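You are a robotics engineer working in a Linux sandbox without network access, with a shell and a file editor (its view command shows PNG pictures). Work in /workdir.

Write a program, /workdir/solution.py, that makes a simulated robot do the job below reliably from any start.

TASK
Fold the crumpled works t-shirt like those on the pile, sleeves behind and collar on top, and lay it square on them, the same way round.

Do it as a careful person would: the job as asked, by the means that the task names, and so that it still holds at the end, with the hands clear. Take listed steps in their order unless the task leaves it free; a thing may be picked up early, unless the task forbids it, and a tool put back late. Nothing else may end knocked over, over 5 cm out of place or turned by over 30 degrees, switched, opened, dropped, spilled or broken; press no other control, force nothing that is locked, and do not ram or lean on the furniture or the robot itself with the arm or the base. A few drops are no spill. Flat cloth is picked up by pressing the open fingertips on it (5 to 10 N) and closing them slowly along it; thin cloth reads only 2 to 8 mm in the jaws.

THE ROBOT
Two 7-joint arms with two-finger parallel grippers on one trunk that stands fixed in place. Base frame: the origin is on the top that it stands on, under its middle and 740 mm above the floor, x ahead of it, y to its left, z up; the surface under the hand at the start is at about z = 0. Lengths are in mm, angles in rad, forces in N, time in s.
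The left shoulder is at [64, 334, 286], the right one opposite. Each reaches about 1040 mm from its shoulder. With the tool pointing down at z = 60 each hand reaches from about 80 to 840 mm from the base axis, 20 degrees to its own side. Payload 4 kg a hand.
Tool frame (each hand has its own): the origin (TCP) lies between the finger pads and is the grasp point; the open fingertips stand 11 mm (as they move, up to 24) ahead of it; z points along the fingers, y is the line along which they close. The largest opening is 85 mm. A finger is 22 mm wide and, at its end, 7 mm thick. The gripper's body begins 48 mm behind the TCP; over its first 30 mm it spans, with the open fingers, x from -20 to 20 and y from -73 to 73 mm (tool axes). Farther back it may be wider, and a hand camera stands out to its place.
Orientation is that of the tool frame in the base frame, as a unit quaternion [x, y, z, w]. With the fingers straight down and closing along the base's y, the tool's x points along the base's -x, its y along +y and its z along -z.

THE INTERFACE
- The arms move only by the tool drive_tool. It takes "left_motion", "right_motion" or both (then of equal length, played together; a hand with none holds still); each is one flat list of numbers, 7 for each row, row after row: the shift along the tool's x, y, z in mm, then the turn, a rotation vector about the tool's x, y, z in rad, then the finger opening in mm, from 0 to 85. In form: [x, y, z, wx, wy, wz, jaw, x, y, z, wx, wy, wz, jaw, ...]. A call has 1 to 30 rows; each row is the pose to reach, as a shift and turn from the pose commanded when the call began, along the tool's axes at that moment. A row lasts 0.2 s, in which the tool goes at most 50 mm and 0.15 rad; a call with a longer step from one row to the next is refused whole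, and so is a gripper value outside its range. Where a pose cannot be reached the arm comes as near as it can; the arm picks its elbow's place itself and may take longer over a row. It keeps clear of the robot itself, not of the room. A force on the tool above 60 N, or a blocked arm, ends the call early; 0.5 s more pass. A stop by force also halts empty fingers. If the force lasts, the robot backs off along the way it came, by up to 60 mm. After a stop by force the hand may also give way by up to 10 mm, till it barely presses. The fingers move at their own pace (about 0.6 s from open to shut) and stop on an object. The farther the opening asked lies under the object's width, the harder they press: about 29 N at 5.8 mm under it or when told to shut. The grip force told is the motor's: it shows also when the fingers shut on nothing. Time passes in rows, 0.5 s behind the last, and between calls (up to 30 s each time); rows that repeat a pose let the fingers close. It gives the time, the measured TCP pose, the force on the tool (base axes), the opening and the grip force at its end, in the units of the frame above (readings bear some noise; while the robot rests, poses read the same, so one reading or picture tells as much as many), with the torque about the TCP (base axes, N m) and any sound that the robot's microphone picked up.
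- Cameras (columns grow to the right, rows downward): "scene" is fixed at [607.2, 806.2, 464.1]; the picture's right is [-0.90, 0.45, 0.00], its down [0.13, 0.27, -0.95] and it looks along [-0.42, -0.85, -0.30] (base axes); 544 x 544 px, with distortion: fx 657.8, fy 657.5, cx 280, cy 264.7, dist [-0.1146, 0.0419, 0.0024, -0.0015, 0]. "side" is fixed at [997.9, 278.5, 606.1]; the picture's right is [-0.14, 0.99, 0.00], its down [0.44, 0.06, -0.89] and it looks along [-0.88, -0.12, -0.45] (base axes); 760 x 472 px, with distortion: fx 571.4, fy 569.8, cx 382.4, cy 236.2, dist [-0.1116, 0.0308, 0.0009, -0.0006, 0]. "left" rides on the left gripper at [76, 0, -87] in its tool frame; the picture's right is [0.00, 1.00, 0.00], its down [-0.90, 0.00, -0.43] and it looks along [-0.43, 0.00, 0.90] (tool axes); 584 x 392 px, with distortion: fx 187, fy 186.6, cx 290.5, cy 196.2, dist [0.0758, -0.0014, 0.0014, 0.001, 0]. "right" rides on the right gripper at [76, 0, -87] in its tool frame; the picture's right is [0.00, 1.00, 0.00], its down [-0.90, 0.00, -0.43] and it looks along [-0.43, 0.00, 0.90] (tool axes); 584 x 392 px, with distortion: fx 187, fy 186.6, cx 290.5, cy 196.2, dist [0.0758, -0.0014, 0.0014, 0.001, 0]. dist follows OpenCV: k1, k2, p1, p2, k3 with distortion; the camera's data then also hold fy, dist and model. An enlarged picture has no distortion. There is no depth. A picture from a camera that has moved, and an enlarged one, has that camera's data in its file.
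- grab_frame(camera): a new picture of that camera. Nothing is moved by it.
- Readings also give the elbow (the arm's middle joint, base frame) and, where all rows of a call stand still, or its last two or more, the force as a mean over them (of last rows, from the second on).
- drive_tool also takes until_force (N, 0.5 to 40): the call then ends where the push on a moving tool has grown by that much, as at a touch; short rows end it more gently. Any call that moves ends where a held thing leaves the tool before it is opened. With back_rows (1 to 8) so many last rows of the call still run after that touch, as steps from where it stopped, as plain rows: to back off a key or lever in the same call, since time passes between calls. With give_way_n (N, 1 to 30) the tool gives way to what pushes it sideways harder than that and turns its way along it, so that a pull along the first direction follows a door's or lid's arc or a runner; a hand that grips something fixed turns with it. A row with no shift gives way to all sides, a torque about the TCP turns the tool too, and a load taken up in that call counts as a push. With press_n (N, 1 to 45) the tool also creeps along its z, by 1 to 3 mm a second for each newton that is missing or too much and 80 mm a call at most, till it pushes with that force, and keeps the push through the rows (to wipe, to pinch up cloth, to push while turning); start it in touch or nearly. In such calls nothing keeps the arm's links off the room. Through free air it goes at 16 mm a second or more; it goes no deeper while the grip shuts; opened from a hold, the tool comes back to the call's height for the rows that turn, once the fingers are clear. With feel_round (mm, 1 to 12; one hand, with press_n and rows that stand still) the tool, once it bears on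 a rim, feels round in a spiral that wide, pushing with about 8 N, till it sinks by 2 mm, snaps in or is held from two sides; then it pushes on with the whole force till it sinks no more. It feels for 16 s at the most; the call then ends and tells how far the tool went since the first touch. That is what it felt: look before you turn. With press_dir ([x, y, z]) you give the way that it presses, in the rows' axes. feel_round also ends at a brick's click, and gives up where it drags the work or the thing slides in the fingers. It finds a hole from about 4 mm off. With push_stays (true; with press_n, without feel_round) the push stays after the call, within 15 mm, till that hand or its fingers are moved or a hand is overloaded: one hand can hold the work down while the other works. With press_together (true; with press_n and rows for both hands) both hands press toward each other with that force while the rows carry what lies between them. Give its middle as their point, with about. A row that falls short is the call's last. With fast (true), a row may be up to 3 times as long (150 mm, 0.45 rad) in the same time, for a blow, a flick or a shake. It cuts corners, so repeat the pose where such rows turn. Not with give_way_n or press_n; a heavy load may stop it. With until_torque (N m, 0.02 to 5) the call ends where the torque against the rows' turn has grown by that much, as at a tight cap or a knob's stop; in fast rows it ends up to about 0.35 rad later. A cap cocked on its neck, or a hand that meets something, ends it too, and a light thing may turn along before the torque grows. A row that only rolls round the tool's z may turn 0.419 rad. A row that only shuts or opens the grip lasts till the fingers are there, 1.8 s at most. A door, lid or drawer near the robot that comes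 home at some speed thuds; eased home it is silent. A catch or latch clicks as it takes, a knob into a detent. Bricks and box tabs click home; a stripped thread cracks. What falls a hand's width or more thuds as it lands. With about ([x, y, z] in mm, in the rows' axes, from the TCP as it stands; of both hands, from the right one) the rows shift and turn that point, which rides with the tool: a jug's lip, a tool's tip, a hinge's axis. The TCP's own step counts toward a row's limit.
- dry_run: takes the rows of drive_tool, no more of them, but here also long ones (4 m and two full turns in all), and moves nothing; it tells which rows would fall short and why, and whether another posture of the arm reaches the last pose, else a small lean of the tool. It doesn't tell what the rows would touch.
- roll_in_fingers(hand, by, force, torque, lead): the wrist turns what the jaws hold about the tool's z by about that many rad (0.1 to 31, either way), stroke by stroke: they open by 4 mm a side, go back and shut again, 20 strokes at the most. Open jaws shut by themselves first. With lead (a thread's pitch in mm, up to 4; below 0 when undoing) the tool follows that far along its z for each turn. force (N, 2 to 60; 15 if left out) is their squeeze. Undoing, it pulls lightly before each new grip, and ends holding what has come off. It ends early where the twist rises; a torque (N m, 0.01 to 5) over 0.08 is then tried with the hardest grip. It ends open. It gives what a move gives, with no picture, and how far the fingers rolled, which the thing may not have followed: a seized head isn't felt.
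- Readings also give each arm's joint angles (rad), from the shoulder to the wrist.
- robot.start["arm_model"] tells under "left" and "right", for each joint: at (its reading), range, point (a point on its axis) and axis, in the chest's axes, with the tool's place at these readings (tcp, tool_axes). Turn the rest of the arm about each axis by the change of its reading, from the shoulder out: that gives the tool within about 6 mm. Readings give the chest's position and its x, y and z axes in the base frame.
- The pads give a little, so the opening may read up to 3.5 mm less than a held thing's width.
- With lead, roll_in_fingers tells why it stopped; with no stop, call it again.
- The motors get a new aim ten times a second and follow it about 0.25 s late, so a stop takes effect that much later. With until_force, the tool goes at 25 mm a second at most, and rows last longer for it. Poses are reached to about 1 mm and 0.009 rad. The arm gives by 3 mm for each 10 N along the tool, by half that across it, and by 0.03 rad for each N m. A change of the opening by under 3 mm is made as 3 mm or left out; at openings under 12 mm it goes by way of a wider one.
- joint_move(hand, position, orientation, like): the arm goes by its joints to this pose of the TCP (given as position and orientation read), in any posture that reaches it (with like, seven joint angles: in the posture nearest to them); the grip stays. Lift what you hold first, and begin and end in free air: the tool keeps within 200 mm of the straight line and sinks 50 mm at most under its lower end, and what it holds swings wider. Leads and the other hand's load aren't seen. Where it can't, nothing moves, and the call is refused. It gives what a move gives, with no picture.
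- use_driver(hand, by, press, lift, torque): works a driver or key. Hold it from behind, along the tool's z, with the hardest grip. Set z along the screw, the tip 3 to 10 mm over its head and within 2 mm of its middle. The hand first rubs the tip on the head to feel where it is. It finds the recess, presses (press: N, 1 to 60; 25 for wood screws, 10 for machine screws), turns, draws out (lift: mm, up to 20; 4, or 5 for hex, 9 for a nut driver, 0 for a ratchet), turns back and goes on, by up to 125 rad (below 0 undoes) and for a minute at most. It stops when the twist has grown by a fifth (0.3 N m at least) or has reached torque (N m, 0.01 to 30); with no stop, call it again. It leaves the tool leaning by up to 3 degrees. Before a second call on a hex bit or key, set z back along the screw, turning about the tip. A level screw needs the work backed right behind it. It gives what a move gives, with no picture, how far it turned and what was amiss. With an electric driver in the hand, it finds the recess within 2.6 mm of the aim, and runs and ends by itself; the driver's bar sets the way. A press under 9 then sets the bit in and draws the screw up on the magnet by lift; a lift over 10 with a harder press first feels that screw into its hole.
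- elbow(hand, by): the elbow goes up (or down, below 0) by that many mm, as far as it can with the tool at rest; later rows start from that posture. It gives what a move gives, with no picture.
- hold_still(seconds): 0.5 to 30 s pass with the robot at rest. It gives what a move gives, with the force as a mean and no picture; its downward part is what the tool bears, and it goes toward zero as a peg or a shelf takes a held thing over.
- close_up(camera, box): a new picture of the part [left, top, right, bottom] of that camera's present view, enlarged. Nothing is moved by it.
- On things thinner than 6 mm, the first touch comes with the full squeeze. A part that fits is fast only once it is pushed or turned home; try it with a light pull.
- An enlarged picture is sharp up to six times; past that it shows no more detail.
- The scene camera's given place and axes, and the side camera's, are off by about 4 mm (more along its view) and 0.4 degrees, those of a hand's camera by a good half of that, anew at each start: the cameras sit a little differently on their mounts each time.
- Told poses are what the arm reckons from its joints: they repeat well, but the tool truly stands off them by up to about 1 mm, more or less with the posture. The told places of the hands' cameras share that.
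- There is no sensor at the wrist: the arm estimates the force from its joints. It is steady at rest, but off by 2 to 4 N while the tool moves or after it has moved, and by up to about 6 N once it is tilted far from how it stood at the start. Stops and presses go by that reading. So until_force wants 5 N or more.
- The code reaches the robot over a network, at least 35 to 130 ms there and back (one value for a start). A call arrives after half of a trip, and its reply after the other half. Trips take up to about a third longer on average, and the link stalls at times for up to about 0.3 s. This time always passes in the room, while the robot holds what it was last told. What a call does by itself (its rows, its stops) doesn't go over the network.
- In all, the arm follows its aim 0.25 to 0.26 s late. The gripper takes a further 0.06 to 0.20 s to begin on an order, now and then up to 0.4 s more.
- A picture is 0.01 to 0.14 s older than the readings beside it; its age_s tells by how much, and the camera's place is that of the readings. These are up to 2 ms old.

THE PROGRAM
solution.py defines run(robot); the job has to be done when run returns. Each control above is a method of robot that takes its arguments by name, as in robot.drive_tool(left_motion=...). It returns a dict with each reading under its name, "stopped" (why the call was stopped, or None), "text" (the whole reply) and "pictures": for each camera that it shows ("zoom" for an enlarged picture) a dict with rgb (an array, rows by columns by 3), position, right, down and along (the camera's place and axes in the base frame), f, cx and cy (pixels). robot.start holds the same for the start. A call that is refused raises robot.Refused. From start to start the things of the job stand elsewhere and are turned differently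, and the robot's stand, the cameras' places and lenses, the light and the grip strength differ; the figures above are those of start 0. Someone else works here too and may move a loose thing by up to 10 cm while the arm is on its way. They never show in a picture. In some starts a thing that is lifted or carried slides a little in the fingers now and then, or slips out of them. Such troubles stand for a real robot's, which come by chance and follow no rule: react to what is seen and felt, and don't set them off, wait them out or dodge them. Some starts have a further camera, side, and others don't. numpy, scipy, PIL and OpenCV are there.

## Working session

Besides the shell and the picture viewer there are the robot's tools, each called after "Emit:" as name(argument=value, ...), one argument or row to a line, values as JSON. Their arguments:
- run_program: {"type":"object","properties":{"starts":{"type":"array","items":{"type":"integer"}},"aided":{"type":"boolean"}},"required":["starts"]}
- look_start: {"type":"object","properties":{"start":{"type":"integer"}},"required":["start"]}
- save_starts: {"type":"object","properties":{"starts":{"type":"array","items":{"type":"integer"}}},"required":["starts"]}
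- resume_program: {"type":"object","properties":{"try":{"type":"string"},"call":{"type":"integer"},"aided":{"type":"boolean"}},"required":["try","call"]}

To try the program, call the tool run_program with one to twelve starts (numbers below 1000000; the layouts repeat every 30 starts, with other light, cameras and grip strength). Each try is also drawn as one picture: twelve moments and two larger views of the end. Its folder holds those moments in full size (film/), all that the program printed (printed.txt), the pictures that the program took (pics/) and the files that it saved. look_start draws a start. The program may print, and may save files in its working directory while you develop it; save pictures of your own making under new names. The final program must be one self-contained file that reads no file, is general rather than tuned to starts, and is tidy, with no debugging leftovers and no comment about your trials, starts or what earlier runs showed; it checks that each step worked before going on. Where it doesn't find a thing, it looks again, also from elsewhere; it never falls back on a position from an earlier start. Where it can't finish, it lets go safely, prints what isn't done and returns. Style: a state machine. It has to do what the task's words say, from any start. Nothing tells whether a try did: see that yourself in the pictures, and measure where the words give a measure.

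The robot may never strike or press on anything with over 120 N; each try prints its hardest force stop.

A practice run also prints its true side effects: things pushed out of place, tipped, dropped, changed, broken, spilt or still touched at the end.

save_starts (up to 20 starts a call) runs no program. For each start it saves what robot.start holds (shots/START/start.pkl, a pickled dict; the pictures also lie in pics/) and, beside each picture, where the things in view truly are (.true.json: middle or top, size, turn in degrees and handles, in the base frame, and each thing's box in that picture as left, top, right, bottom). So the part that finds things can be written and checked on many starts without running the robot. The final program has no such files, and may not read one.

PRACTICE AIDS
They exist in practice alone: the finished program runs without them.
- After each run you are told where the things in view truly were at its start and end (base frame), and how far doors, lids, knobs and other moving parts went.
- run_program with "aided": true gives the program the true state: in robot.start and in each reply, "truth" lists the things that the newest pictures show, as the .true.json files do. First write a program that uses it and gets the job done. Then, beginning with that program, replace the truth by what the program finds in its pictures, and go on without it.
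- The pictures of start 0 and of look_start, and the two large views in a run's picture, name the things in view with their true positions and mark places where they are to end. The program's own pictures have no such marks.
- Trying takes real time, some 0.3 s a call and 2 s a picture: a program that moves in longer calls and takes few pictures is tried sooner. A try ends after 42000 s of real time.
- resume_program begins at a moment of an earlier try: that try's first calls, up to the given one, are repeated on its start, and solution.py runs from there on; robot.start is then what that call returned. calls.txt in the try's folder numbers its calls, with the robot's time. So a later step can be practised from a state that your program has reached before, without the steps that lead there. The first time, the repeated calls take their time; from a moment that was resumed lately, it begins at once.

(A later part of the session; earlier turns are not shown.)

```bash
cd /workdir && cat prog/c_job.py
```

```text
class Shirt:
    """The measures of the t-shirt, in mm."""

    HALF_BODY = 225.0
    DIAGONAL = 740.0          # between the pinches at a sleeve's tip and at the opposite corner of the hem
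    SPAN = 690.0              # between the pinches at the tips of both sleeves
    LOBE = 420.0              # how far the free sleeve hangs under the diagonal
    LOBE_SHARE = 0.72         # where it hangs, from the held sleeve to the held hem
    HEM_DROP = 495.0          # how far the hem hangs under the held sleeves
    LOWER_PART = 300.0        # from the hem to the cross fold
    COLLAR_DROP = 340.0       # how far the collar hangs under the held cross fold
    SLEEVE_DROP = 490.0       # how far the far sleeve hangs under the held side fold


AHEAD, ACROSS = heading(0.0), heading(PI / 2)


class Job:
    """The state machine: each state does one step, checks it and gives the next state."""

    TIME_LIMIT = 700.0
    MISHAP_LIMIT = 8
    HANG_HEIGHT = 810.0
    HALF_FOLD_AT = (-115.0, -190.0)

    def __init__(self, robot):
        self.body = Body(robot)
        self.arms = self.body.arms
        self.bench = self.home = self.pile = self.station = None
        self.picks = 0
        self.sleeve_hand = None
        self.undone = ["the shirt is not folded and on the pile"]

    def run(self):
        state, mishaps = self.survey, 0
        while state:
            try:
                state = state()
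            except (Mishap, self.body.robot.Refused) as mishap:
                print("Set back:", mishap)
                mishaps += 1
                closing = state in (self.give_up, self.return_pile, self.finish)
                state = (None if state == self.finish else self.finish) if closing else self.recover
            late = self.body.reading["time"] > self.TIME_LIMIT or mishaps > self.MISHAP_LIMIT
            if late and state in (self.recover, self.pick_up, self.take_lowest):
                state = self.give_up
        print("Not done: " + "; ".join(self.undone) if self.undone else "The shirt lies folded on the pile.")

    # Room and reach

    def room(self, points, pile=None):
        """The distance from points on the bench to the nearest edge or thing."""
        fixtures = [(LEVEL, 95)] + [(at_height(arm.shoulder, 0), 50) for arm in self.arms.values()]
        return np.minimum.reduce([self.bench.inside(points), (pile or self.pile).outside(points),
                                  *(length((points - centre)[..., :2]) - radius for centre, radius in fixtures)])

    def reach(self, hand, points):
        """How far points lie inside the ring in which that hand can pinch upright."""
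        distance = length((points - self.arms[hand].shoulder)[..., :2])
        return np.minimum(distance - 245, 770 - distance)

    def ease(self, poses):
        """The least margin of these poses of the hands: of reach, and from the robot and the back panel."""
        margins, links = [], []
        for hand, wish in poses.items():
            axes, elbow, _, strain = self.arms[hand].stance(wish)
            starts, ends = self.arms[hand].links(wish[:3], axes, elbow)
            links.append((starts[:, None], ends[:, None]))
            margins += [np.min(gap(*links[-1], *Body.MAST) - Arm.RADII[:, None] - Body.MAST_RADII),
                        np.min(self.bench.off_panel(np.linspace(starts, ends, 5)) - Arm.RADII), 100 - 3000 * strain]
        if len(links) == 2:
            margins.append(np.min(gap(*links[0], links[1][0][:, 0], links[1][1][:, 0]) - Arm.RADII[:, None] - Arm.RADII))
        return min(margins)

    def ease_of(self, ways):
        return min(self.ease(dict(zip(ways, poses))) for poses in zip(*ways.values()))

    def best_spot(self, merit):
        points = Site(LEVEL, 0.0).at(*np.mgrid[220:601:10, -400:401:10].reshape(2, -1))
        return points[np.argmax(merit(points))]

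    def waiting(self, hand):
        """A pose out on the hand's own side."""
        arm = self.arms[hand]
        poses = [pose(at_height(arm.shoulder + 390 * heading(angle), 330), angle) for angle in SIDE[hand] * vec(0.35, 0.1, -0.15)]
        return max(poses, key=lambda wish: min(self.ease({hand: wish}), 60))

    def hands_along(self, way):
        """The hands in their order along that direction."""
        return sorted(HANDS, key=lambda hand: self.arms[hand].shoulder @ way)

    def upright(self, hand, tip, closing, tilt=LEVEL):
        """A pose whose fingers close along the given direction."""
        return pose(tip, self.arms[hand].easier_yaw(tip, bearing(closing) + PI / 2), tilt)

    def facing(self, hand, tip, way, tilt=LEVEL):
        """A pose with the camera that way, as nearly as the wrist allows."""
        out = self.arms[hand].outward(tip)
        return pose(tip, out + np.clip(wrap(bearing(way) - out), -2.6, 2.6), tilt)

    def overhead(self, hand, centre, wide_way, height=440.0):
        """A pose from which the hand's camera sees the bench round a point."""
        wish = self.upright(hand, at_height(centre, height), wide_way)
        for _ in range(3):
            axes = self.arms[hand].stance(wish)[0]
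            eye, sight = wish[:3] + axes @ (76, 0, -111), axes @ (-0.09, 0, 1)
            wish[:2] += 0.6 * (centre - eye + sight * eye[2] / sight[2])[:2]
        return wish

    def nearest_hand(self, point):
        return max((hand for hand in HANDS if hand not in self.body.holding), key=lambda hand: self.reach(hand, point))

    def fixed_views(self):
        return [self.body.view(camera) for camera in ("scene", "side") if camera in self.body.robot.start["pictures"]]

    # The ways of the three drapes

    def spread_ways(self, pile, span=Shirt.SPAN):
        """Lays the shirt over the pile, hem first, and ends with the sleeves as far apart as there is room."""
        site, hem = pile.site, 10 - pile.long / 2
        for last in np.arange(span / 2, 190, -25):
            stops = [(span / 2 - 8, hem - 10, Shirt.HEM_DROP + pile.top + 50, 0), (span / 2 - 8, hem - 10, Shirt.HEM_DROP + pile.top, 0),
                     (span / 2 - 8, hem + 330, Shirt.HEM_DROP + pile.top - 330, 0.5), (last, hem + 450, 75, 0.8)]
            ways = {hand: [self.upright(hand, site.at(side * u, v, z), site.v, tilt * site.v) for u, v, z, tilt in stops]
                    for side, hand in zip((-1, 1), self.hands_along(site.u))}
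            if self.ease({hand: way[-1] for hand, way in ways.items()}) > 20:
                break
        return ways

    def half_fold_ways(self, pile, span=2 * Shirt.HALF_BODY - 30):
        """Lays the shirt down collar first, so that its lower part comes to lie underneath."""
        site, ways = pile.site.shifted(*self.HALF_FOLD_AT), {}
        for side, hand in zip((-1, 1), self.hands_along(site.u)):
            fold = site.at(side * span / 2, 0)
            tips = [site.at(side * span / 2, 350, Shirt.COLLAR_DROP + pile.top + 40), site.at(side * span / 2, 350, Shirt.COLLAR_DROP + 12),
                    fold + (12 + pile.surface(fold)) * UP]
            ways[hand] = [self.upright(hand, tip, site.v) for tip in tips]
        return ways

    def side_fold_ways(self, pile, span=250.0):
        """Lays the far sleeve and side on the pile, and the shirt's front back over them."""
        site, half, ways = pile.site, pile.width / 2, {}
        stops = [(half - 245, Shirt.SLEEVE_DROP + 55, 0), (half - 245, Shirt.SLEEVE_DROP + 5, 0), (half - 5, 250, 0.6), (0, 118, 0.6), (8 - half, 26, 0.6)]
        for along, hand in zip((22, 22 + span), self.hands_along(site.v)):
            ways[hand] = [pose(site.at(u, along - pile.long / 2, pile.top + z), bearing(-site.v), tilt * site.u) for u, z, tilt in stops]
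        return ways

    def choose_station(self):
        """Where the pile has to stand for both hands to work on it: at home if that will do."""
        site = self.home.site
        distance = max(length((site.at(self.home.width / 2, 22 - self.home.long / 2) - arm.shoulder)[:2]) for arm in self.arms.values())
        shift = 0.0 if 940 < distance < 1015 else 970 - distance
        return Pile(site.shifted(shift, 0), self.home.width, self.home.long, self.home.top)

    # Steps that several states use

    def look_at_pile(self, either_way=False):
        """Measures where the pile stands; gives the view."""
        site = self.pile.site
        hand = self.nearest_hand(site.origin)
        for height, wide_way in ((420, site.v), (470, site.u)):
            self.body.move({hand: [self.overhead(hand, site.origin, wide_way, height)]}, jaw=85)
            view = self.body.view(hand)
            pile = self.pile.refit(view, either_way)
            if pile:
                self.pile = pile
                return view
        raise Mishap("the pile does not show where it was")

    def push_pile(self, goal):
        """Slides the pile there with two fingertips at its side, and looks whether it has come."""
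        for _ in range(4):
            site = self.pile.site
            u, v = site.of(goal.origin)
            if max(abs(u), abs(v)) < 18:
                return True
            way, distance, half = (np.sign(u) * site.u, abs(u), self.pile.width / 2) if abs(u) > abs(v) else (np.sign(v) * site.v, abs(v), self.pile.long / 2)
            hand = self.nearest_hand(site.origin + (distance / 2 - half) * way)
            tilt = 0.6 * (way @ heading(self.arms[hand].outward(site.origin - half * way)) > 0.3)
            start = site.origin - (half + 11 - 15 * tilt) * way + UP
            wish = self.upright(hand, start, np.cross(UP, way), tilt * way)
            self.body.move({hand: [wish + pose(200 * UP - 30 * way, 0), wish + pose(-30 * way, 0)]}, jaw=85)
            self.body.move({hand: [wish + pose(distance * way, 0)]}, step=22)
            self.body.move({hand: [wish + pose((distance - 35) * way, 0), wish + pose((distance - 35) * way + 200 * UP, 0)]})
            self.pile.site = Site(site.origin + distance * way, site.angle)
            self.look_at_pile()
        return False

    def loose_cloth(self, chart):
        """The largest piece of cloth on the bench beside the pile."""
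        mask = chart.largest(chart.cloth & (self.pile.outside(chart.points) > 22) & (self.bench.inside(chart.points) > -20), 2500)
        if mask is None:
            raise Mishap("no cloth shows where the shirt should lie")
        return mask

    def pinch_tip(self, hand, guess, way, height=270.0):
        """Looks for the end of the lying cloth in that direction and pinches it; gives where it lay."""
        for _ in range(3):
            self.body.move({hand: [self.facing(hand, at_height(guess + 20 * way, height), way)]}, jaw=85)
            chart = Map([self.body.view(hand)], Site(guess, bearing(way)), (-260, 240), (-190, 190))
            tip, inward = chart.outmost(self.loose_cloth(chart), way)
            if length(tip - guess) < 150 or self.room(tip) < 25:
                if self.room(tip + 20 * inward) < 25 or self.reach(hand, tip + 20 * inward) < -60:
                    raise Mishap("the tip of the cloth lies out of reach")
                if self.body.pinch({hand: self.facing(hand, tip + 20 * inward, -inward)}, 45):
                    return tip
            guess = tip
        raise Mishap("the fingers got no hold of the tip")

    def stretch(self, longest):
        """Draws the held cloth taut; gives the distance between the hands then."""
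        left, right = map(self.body.tip, HANDS)
        pull = unit(left - right) * (longest - length(left - right)) / 2
        self.body.feel({hand: [self.body.offset(hand, SIDE[hand] * pull)] for hand in HANDS}, 6)
        return length(self.body.tip("left") - self.body.tip("right"))

    def look_down(self, hand, centre, wide_way):
        """Lifts both open hands off the cloth and looks at it with one."""
        body, idle = self.body, other(hand)
        clear = {h: body.offset(h, 130 * UP - 30 * body.tool(h)[1][:, 2]) for h in HANDS}
        body.move({hand: [clear[hand], self.overhead(hand, centre, wide_way)], idle: [clear[idle], self.waiting(idle)]}, jaw=85)
        body.raise_elbows()
        return body.view(hand)

    # States

    def survey(self):
        """Finds the pile, its height and the bench's edges."""
        body = self.body
        body.move({hand: [body.offset(hand, (500 - body.tip(hand)[2]) * UP)] for hand in HANDS})
        views = self.fixed_views()
        for angles in ((-0.3, 0.5), (1.3,), (2.1,)):
            for hand in HANDS:
                for angle in SIDE[hand] * vec(*angles):
                    body.swing(hand, pose(at_height(self.arms[hand].shoulder + 370 * heading(angle), 540), angle, 0.3 * heading(angle)))
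                    views.append(body.view(hand))
            self.pile = Pile.search(views)
            if self.pile:
                break
        else:
            self.undone.append("no pile was found")
            return self.finish
        views.append(self.look_at_pile(either_way=True))
        site = self.pile.site
        hand = self.nearest_hand(site.origin)
        for wide_way in (site.u, site.v):
            body.move({hand: [self.overhead(hand, site.at(-150, 230), wide_way, 520)]})
            views.append(body.view(hand))
        self.bench = Bench(views, self.pile)
        wish = self.upright(hand, site.at(0, 0, 100), site.u)
        body.move({hand: [wish + pose(200 * UP, 0), wish]}, jaw=0)
        if body.feel({hand: [wish - pose(90 * UP, 0)]}, 6):
            self.pile.top = body.tip(hand)[2]
        body.move({hand: [wish + pose(200 * UP, 0)]}, jaw=85)
        self.look_at_pile()
        self.home = Pile(self.pile.site, self.pile.width, self.pile.long, self.pile.top)
        self.station = self.choose_station()
        self.sleeve_hand = self.hands_along(self.pile.site.u)[0]
        for hand in HANDS:
            body.swing(hand, self.waiting(hand))
        return self.pick_up

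    def pick_up(self):
        """Pinches the lying shirt at a tip of its rim."""
        body, hand, site = self.body, self.sleeve_hand, self.pile.site
        spot = self.best_spot(lambda points: np.minimum.reduce([self.room(points), *(self.reach(h, points) for h in HANDS)]))
        body.move({hand: [self.overhead(hand, spot, site.u)], other(hand): [self.waiting(other(hand))]}, jaw=85)
        chart = Map([body.view(hand), body.view(other(hand)), *self.fixed_views()], site, (-900, 450), (self.bench.front, self.bench.back), 4.0, 15.0)
        mask = self.loose_cloth(chart)
        for angle in (-0.5, 0.3, -1.3, 1.1, -2.1, 1.9, PI):
            way = heading(site.angle + angle)
            tip, _ = chart.outmost(mask, way)
            if self.room(tip) > 35 and self.reach(hand, tip) > -20:
                break
        else:
            raise Mishap("the shirt lies out of reach")
        self.pinch_tip(hand, tip, way)
        self.picks = 0
        return self.take_lowest

    def take_lowest(self):
        """Hangs the shirt from one hand, trails its lowest tip on the bench and pinches that with the other."""
        body = self.body
        holder, = body.holding
        taker, way = other(holder), SIDE[holder] * ACROSS
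        spot = self.best_spot(lambda points: np.minimum.reduce(
            [margin for shift in (-100, 100) for p in [points + shift * way] for margin in (self.room(p, self.station), self.reach(taker, p) + 80)]))
        hang = self.facing(holder, spot - 190 * way + self.HANG_HEIGHT * UP, AHEAD)
        body.move({holder: [body.offset(holder, 200 * UP), hang], taker: [self.waiting(taker)]}, jaw=85, rest=2)
        if length(self.pile.site.origin - self.station.site.origin) > 30:
            self.push_pile(self.station.site)
            body.move({taker: [self.waiting(taker)]})
        body.move({holder: [self.facing(holder, spot + 320 * way + 500 * UP, AHEAD)]})
        body.raise_elbows()
        tip = self.pinch_tip(taker, spot, -way)
        hung = body.tip(holder)[2] + 0.69 * length((body.tip(holder) - tip)[:2])
        self.picks += 1
        if self.picks >= 2 and hung > Shirt.DIAGONAL - 50:
            return self.take_sleeve
        body.let_go([holder])
        return self.take_lowest

    def take_sleeve(self):
        """With the diagonal held, trails the free sleeve on the bench; the hand that has the hem changes to it."""
        body = self.body
        spot = self.best_spot(lambda points: np.minimum.reduce(
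            [self.room(points), self.room(points - 120 * AHEAD), points[:, 0] - 250, *(self.reach(h, points) + 40 for h in HANDS)]))
        for _ in range(2):
            hem_hand = other(self.sleeve_hand)
            way, span = SIDE[hem_hand] * ACROSS, 0.95 * Shirt.DIAGONAL
            places = {hem_hand: 1 - Shirt.LOBE_SHARE, self.sleeve_hand: -Shirt.LOBE_SHARE}
            stops = [(50, Shirt.LOBE + 130), (50, Shirt.LOBE + 40), (-170, Shirt.LOBE - 170)]
            ways = {hand: [self.facing(hand, spot + x * AHEAD + share * span * way + z * UP, SIDE[hand] * ACROSS, -0.5 * SIDE[hand] * ACROSS)
                           for x, z in stops] for hand, share in places.items()}
            body.move({hand: [body.offset(hand, max(0, 300 - body.tip(hand)[2]) * UP), path[0]] for hand, path in ways.items()}, rest=2)
            body.move({hand: path[1:] for hand, path in ways.items()})
            chart = Map([body.view(hand) for hand in HANDS], Site(spot - 170 * AHEAD, 0.0), (30, 330), (-480, 480), 3.0)
            lobe = self.loose_cloth(chart)
            apex, _ = chart.outmost(lobe, AHEAD)
            if (apex - spot) @ way > (0.5 - Shirt.LOBE_SHARE) * span:
                break
            self.sleeve_hand = hem_hand
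        else:
            raise Mishap("no sleeve hangs under the diagonal")
        corner = unit(AHEAD + 0.7 * way)
        tip, _ = chart.outmost(lobe, corner)
        body.move({hem_hand: [self.facing(hem_hand, at_height(body.tip(hem_hand) - 90 * way, 170), way)]})
        body.let_go([hem_hand])
        body.move({hem_hand: [body.offset(hem_hand, 100 * UP)]})
        self.pinch_tip(hem_hand, tip, corner)
        return self.spread

    def spread(self):
        """Draws the shirt out between its sleeves and lays it over the pile."""
        body = self.body
        tops = {hand: way[0] for hand, way in self.spread_ways(self.pile, Shirt.SPAN - 50).items()}
        body.move({hand: [body.offset(hand, max(0, 400 - body.tip(hand)[2]) * UP), top] for hand, top in tops.items()})
        span = self.stretch(Shirt.SPAN + 70)
        if abs(span - Shirt.SPAN) > 60:
            raise Mishap("the hands do not hold both sleeves")
        body.raise_elbows()
        body.move(self.spread_ways(self.pile, span), step=40)
        body.let_go(HANDS)
        return self.fold_across

    def find_seams(self, view):
        """The places on the side seams where the cross fold ends."""
        site, places = self.pile.site, []
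        chart = Map([view], site, (-360, 360), (-280, 260))
        shirt = chart.largest(chart.cloth, 100000)
        for side in (-1, 1):
            edge = np.where(shirt, side * chart.u, 0).max(1) if shirt is not None else 0 * chart.v[:, 0]
            beside = chart.v[:, 0][ndimage.minimum_filter1d(edge, 9) > self.pile.width / 2 + 22]
            if len(beside) < 100 or beside[0] > -60:
                raise Mishap("the shirt does not lie open over the pile")
            v = beside[0] - 8 + Shirt.LOWER_PART
            places.append(site.at(side * (np.median(edge[np.abs(chart.v[:, 0] - v) < 20]) - 14), v))
        return places

    def fold_across(self):
        """Lifts the shirt by its side seams and lays it down with its lower part underneath."""
        body, site = self.body, self.pile.site
        hands = self.hands_along(site.u)
        for _ in range(3):
            seams = self.find_seams(self.look_down(hands[1], site.at(0, -20), site.u))
            spots = {hand: self.upright(hand, seam, site.v) for hand, seam in zip(hands, seams)}
            body.move({hand: [spot + pose(250 * UP, 0)] for hand, spot in spots.items()})
            if body.pinch(spots, 50):
                break
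        else:
            raise Mishap("the fingers got no hold of the side seams")
        ways = self.half_fold_ways(self.pile, min(length(seams[0] - seams[1]), 400))
        body.move({hand: [body.offset(hand, 250 * UP), way[0]] for hand, way in ways.items()})
        self.fold_span = self.stretch(2 * Shirt.HALF_BODY + 20) - 8
        body.move(self.half_fold_ways(self.pile, self.fold_span), step=36)
        body.let_go(HANDS, 40)
        return self.fold_sides

    def find_logo(self, chart):
        """The points of the print on the shirt's front, or None."""
        inner = ndimage.binary_erosion(chart.cloth, iterations=6)
        if not inner.any():
            return None
        red = chart.rgb[..., 0]
        bright = inner & (red > 1.9 * np.median(red[inner]) + 10)
        words = chart.largest(ndimage.binary_dilation(bright, iterations=6), 5000)
        return None if words is None else words & bright

    def fold_sides(self):
        """Lifts the halved shirt by a side fold and lays it on the pile with both sides and sleeves behind."""
        body, site = self.body, self.pile.site.shifted(*self.HALF_FOLD_AT)
        hands, half = self.hands_along(site.v), self.pile.width / 2
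        for _ in range(3):
            view = self.look_down(hands[1], site.at(-70, 150), site.u)
            chart = Map([view], site, (-400, 240), (-80, 400), height=self.pile.surface)
            logo = self.find_logo(chart)
            if logo is None:
                self.sleeve_hand = other(self.sleeve_hand)
                raise Mishap("the shirt lies front down")
            u = np.clip(np.percentile(chart.u[logo], 1) + 95, -30, 30) - half
            fold = np.min(chart.v[chart.largest(chart.cloth) & (np.abs(chart.u - u) < 12)])
            spots = {hand: pose(site.at(u, fold + along), bearing(-site.v)) for hand, along in zip(hands, (22, 268))}
            body.move({hand: [spot + pose(250 * UP, 0)] for hand, spot in spots.items()})
            if body.pinch(spots, 50):
                break
        else:
            raise Mishap("the fingers got no hold of the side fold")
        ways = self.side_fold_ways(self.pile)
        body.move({hand: [body.offset(hand, 300 * UP), way[0]] for hand, way in ways.items()}, rest=3)
        body.move({hand: way[1:] for hand, way in ways.items()}, step=30)
        body.let_go(HANDS, 28)
        body.move({hand: [body.offset(hand, -50 * body.tool(hand)[1][:, 2])] for hand in HANDS}, step=25)
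        return self.inspect

    def inspect(self):
        """Compares the folded shirt with the pile under it."""
        site = self.pile.site
        view = self.look_down(self.nearest_hand(site.origin), site.origin, site.v)
        chart = Map([view], site, (-300, 300), (-330, 330), height=self.pile.top + 15)
        if self.find_logo(chart) is not None:
            self.undone = []
        return self.return_pile

    def recover(self):
        """Goes on from one hand that still has the shirt, or else from the shirt as it lies."""
        body = self.body
        if self.home is None:
            return self.survey
        body.holding = [hand for hand in body.holding if body.has_cloth(hand)][:1]
        free = [hand for hand in HANDS if hand not in body.holding]
        body.let_go(free)
        body.move({hand: [body.offset(hand, max(0, 250 - body.tip(hand)[2]) * UP)] for hand in free})
        self.picks = 1
        return self.take_lowest if body.holding else self.pick_up

    def give_up(self):
        """Puts the shirt down on the bench."""
        body = self.body
        if body.holding:
            spot = self.best_spot(self.room)
            body.let_go(body.holding[1:] or [other(body.holding[0])])
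            hand, = body.holding
            body.move({other(hand): [self.waiting(other(hand))], hand: [self.facing(hand, spot + 600 * UP, AHEAD)]})
            body.move({hand: [self.facing(hand, spot + 110 * UP, AHEAD)]})
            body.let_go([hand])
        return self.return_pile if self.home else self.finish

    def return_pile(self):
        if length(self.pile.site.origin - self.home.site.origin) > 30 and not self.push_pile(self.home.site):
            self.undone.append("the pile is not back in its place")
        return self.finish

    def finish(self):
        """Opens the hands and lifts them clear."""
        body = self.body
        body.holding = []
        body.move({hand: [body.offset(hand, max(0, 330 - body.tip(hand)[2]) * UP)] for hand in HANDS}, jaw=85)
        return None


def run(robot):
    Job(robot).run()
```

```bash
cd /workdir && cat prog/d_debug.py
```

```text
# ---------------- development wrapper ----------------
def run(robot):
    import sys, time, traceback, functools
    mock = hasattr(robot, 'film')
    if not mock:
        sys.stdout = open('log.txt', 'w', buffering=1)
    np.set_printoptions(precision=2, suppress=True, linewidth=200)
    t0 = time.time(); T = {}; count = [0]
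    def absorb(d):
        for t in d.get('truth') or []:
            if t['name'] == 'works t-shirt': T['s'] = t
            elif t['name'].startswith('folded') and t['centre'][2] > 20: T['p'] = t
    class Proxy:
        Refused = robot.Refused; start = robot.start
        def __getattr__(self, name):
            def call(**kw):
                try: d = getattr(robot, name)(**kw)
                except robot.Refused as e:
                    print('   REFUSED', name, e); raise
                count[0] += 1; absorb(d)
                if name in ('grab_frame', 'close_up'):
                    s = T.get('s'); print(f"   #{count[0]} pic {kw['camera']}", *((s['own_corners'], s['neck'], s.get('lies_open'), s['top_z'], T.get('p', {}).get('centre'), T.get('p', {}).get('yaw')) if s and d.get('truth') else ()))
                    return d
                opts = {k: v for k, v in kw.items() if k in ('press_n', 'until_force', 'hand', 'by')}; n = len(kw.get('left_motion') or kw.get('right_motion') or []) // 7
                line = f"   #{count[0]} {name[:5]} {n} {opts or ''} t={d['time']} real={time.time()-t0:.0f}"
                for h in HANDS:
                    if h + '_motion' in kw or kw.get('hand') == h:
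                        p = vec(*d[h + '_position']) + 24 * Rotation.from_quat(d[h + '_orientation']).as_matrix()[:, 2]; q = d[h + '_joint angles']
                        line += f" | {h[0]} {p.round().astype(int).tolist()} w{d[h+'_width']} F{np.round(d[h+'_ft_force']).astype(int).tolist()} q{np.round(q,1).tolist()}"
                print(line)
                if d['stopped']: print('      STOP', d['stopped'])
                for l in d['text'].split('\n'):
                    if l and not l.startswith(('time', 'left', 'right', 'chest', 'truth', 'stopped', 'stops so far')): print('      text:', l[:250])
                if DEV['spy'] and not mock and name == 'drive_tool' and job.body.holding and n > 9 and 'until_force' not in kw:
                    self.grab_frame(camera='side' if 'side' in robot.start['pictures'] else 'scene')
                return d
            return call
    def show(x):
        if isinstance(x, Pile): return f'Pile({x.site.origin[:2]},{np.degrees(x.site.angle):.1f},{x.width:.0f}x{x.long:.0f},{x.top:.0f})'
        if isinstance(x, (list, tuple)): return '(' + ', '.join(map(show, x)) + ')'
        if isinstance(x, dict): return '{' + ', '.join(f'{k}: {show(v)}' for k, v in x.items()) + '}'
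        if isinstance(x, np.ndarray): return str(x) if x.size < 10 else f'<{x.sum()}>'
        if isinstance(x, float): return f'{x:.1f}'
        return getattr(x, '__name__', None) or (str(x) if isinstance(x, (str, int, bool, type(None), np.bool_)) else type(x).__name__)
    def spy(cls, name, state=False):
        f = getattr(cls, name)
        @functools.wraps(f)
        def g(*a, **k):
            if state:
                print(f"== {name} t={job.body.reading['time']} sleeve_hand={job.sleeve_hand} picks={job.picks} holding={job.body.holding} pile={show(job.pile)}")
                if job.body.reading['time'] > DEV['cap'] and name not in ('finish', 'inspect', 'return_pile', 'fold_sides', 'fold_across') or name in DEV['stop']: raise KeyboardInterrupt
                if mock: robot.mark(name)
            r = f(*a, **k)
            if not state: print(f'  {name}{show(a[1:])} -> {show(r)}')
            return r
        setattr(cls, name, g)
    for name in STATES: spy(Job, name, True)
    for cls, names in ((Job, SPIED), (Body, 'pinch'), (Pile, 'refit'), (Map, 'outmost')):
        for name in names.split(): spy(cls, name)
    job = Job(Proxy()); absorb(robot.start)
    variant = int(robot.start['pictures']['left']['rgb'].astype(int).sum())
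    try:
        prepare(job, variant, robot)
        job.run()
    except KeyboardInterrupt: print('CAPPED')
    except Exception: traceback.print_exc(file=sys.stdout)
    if job.bench: print('bench', job.bench.front, job.bench.back, 'home', show(job.home), 'station', show(job.station))


STATES = 'survey pick_up take_lowest take_sleeve spread fold_across fold_sides inspect recover give_up return_pile finish'.split()
SPIED = 'best_spot pinch_tip stretch find_seams find_logo push_pile'
DEV = dict(cap=330, spy=True, stop=())


def prepare(job, variant, robot):
    if hasattr(robot, 'prepare'): robot.prepare(job, globals())
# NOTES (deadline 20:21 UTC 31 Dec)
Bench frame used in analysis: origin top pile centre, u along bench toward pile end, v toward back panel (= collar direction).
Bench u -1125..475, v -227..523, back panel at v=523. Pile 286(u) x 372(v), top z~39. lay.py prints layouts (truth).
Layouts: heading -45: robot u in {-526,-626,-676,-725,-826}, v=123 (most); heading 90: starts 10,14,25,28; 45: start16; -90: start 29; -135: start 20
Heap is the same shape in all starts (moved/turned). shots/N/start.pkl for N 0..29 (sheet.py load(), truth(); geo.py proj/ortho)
Sim is VERY slow: ~40-80 s real per sim s while cloth moves (2 s per sim s when it sleeps). run_program blocks. grab_frame reply has no readings.
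drive_tool keeps posture (elbow may drift to the mast and rows fall short) -> use joint_move(like=) for posture.
Fold idea: get shoulders -> drape in half (face up, lower half under) -> pinch both ends of side fold line x=143 -> lift -> drape on pile (far flap under).
```

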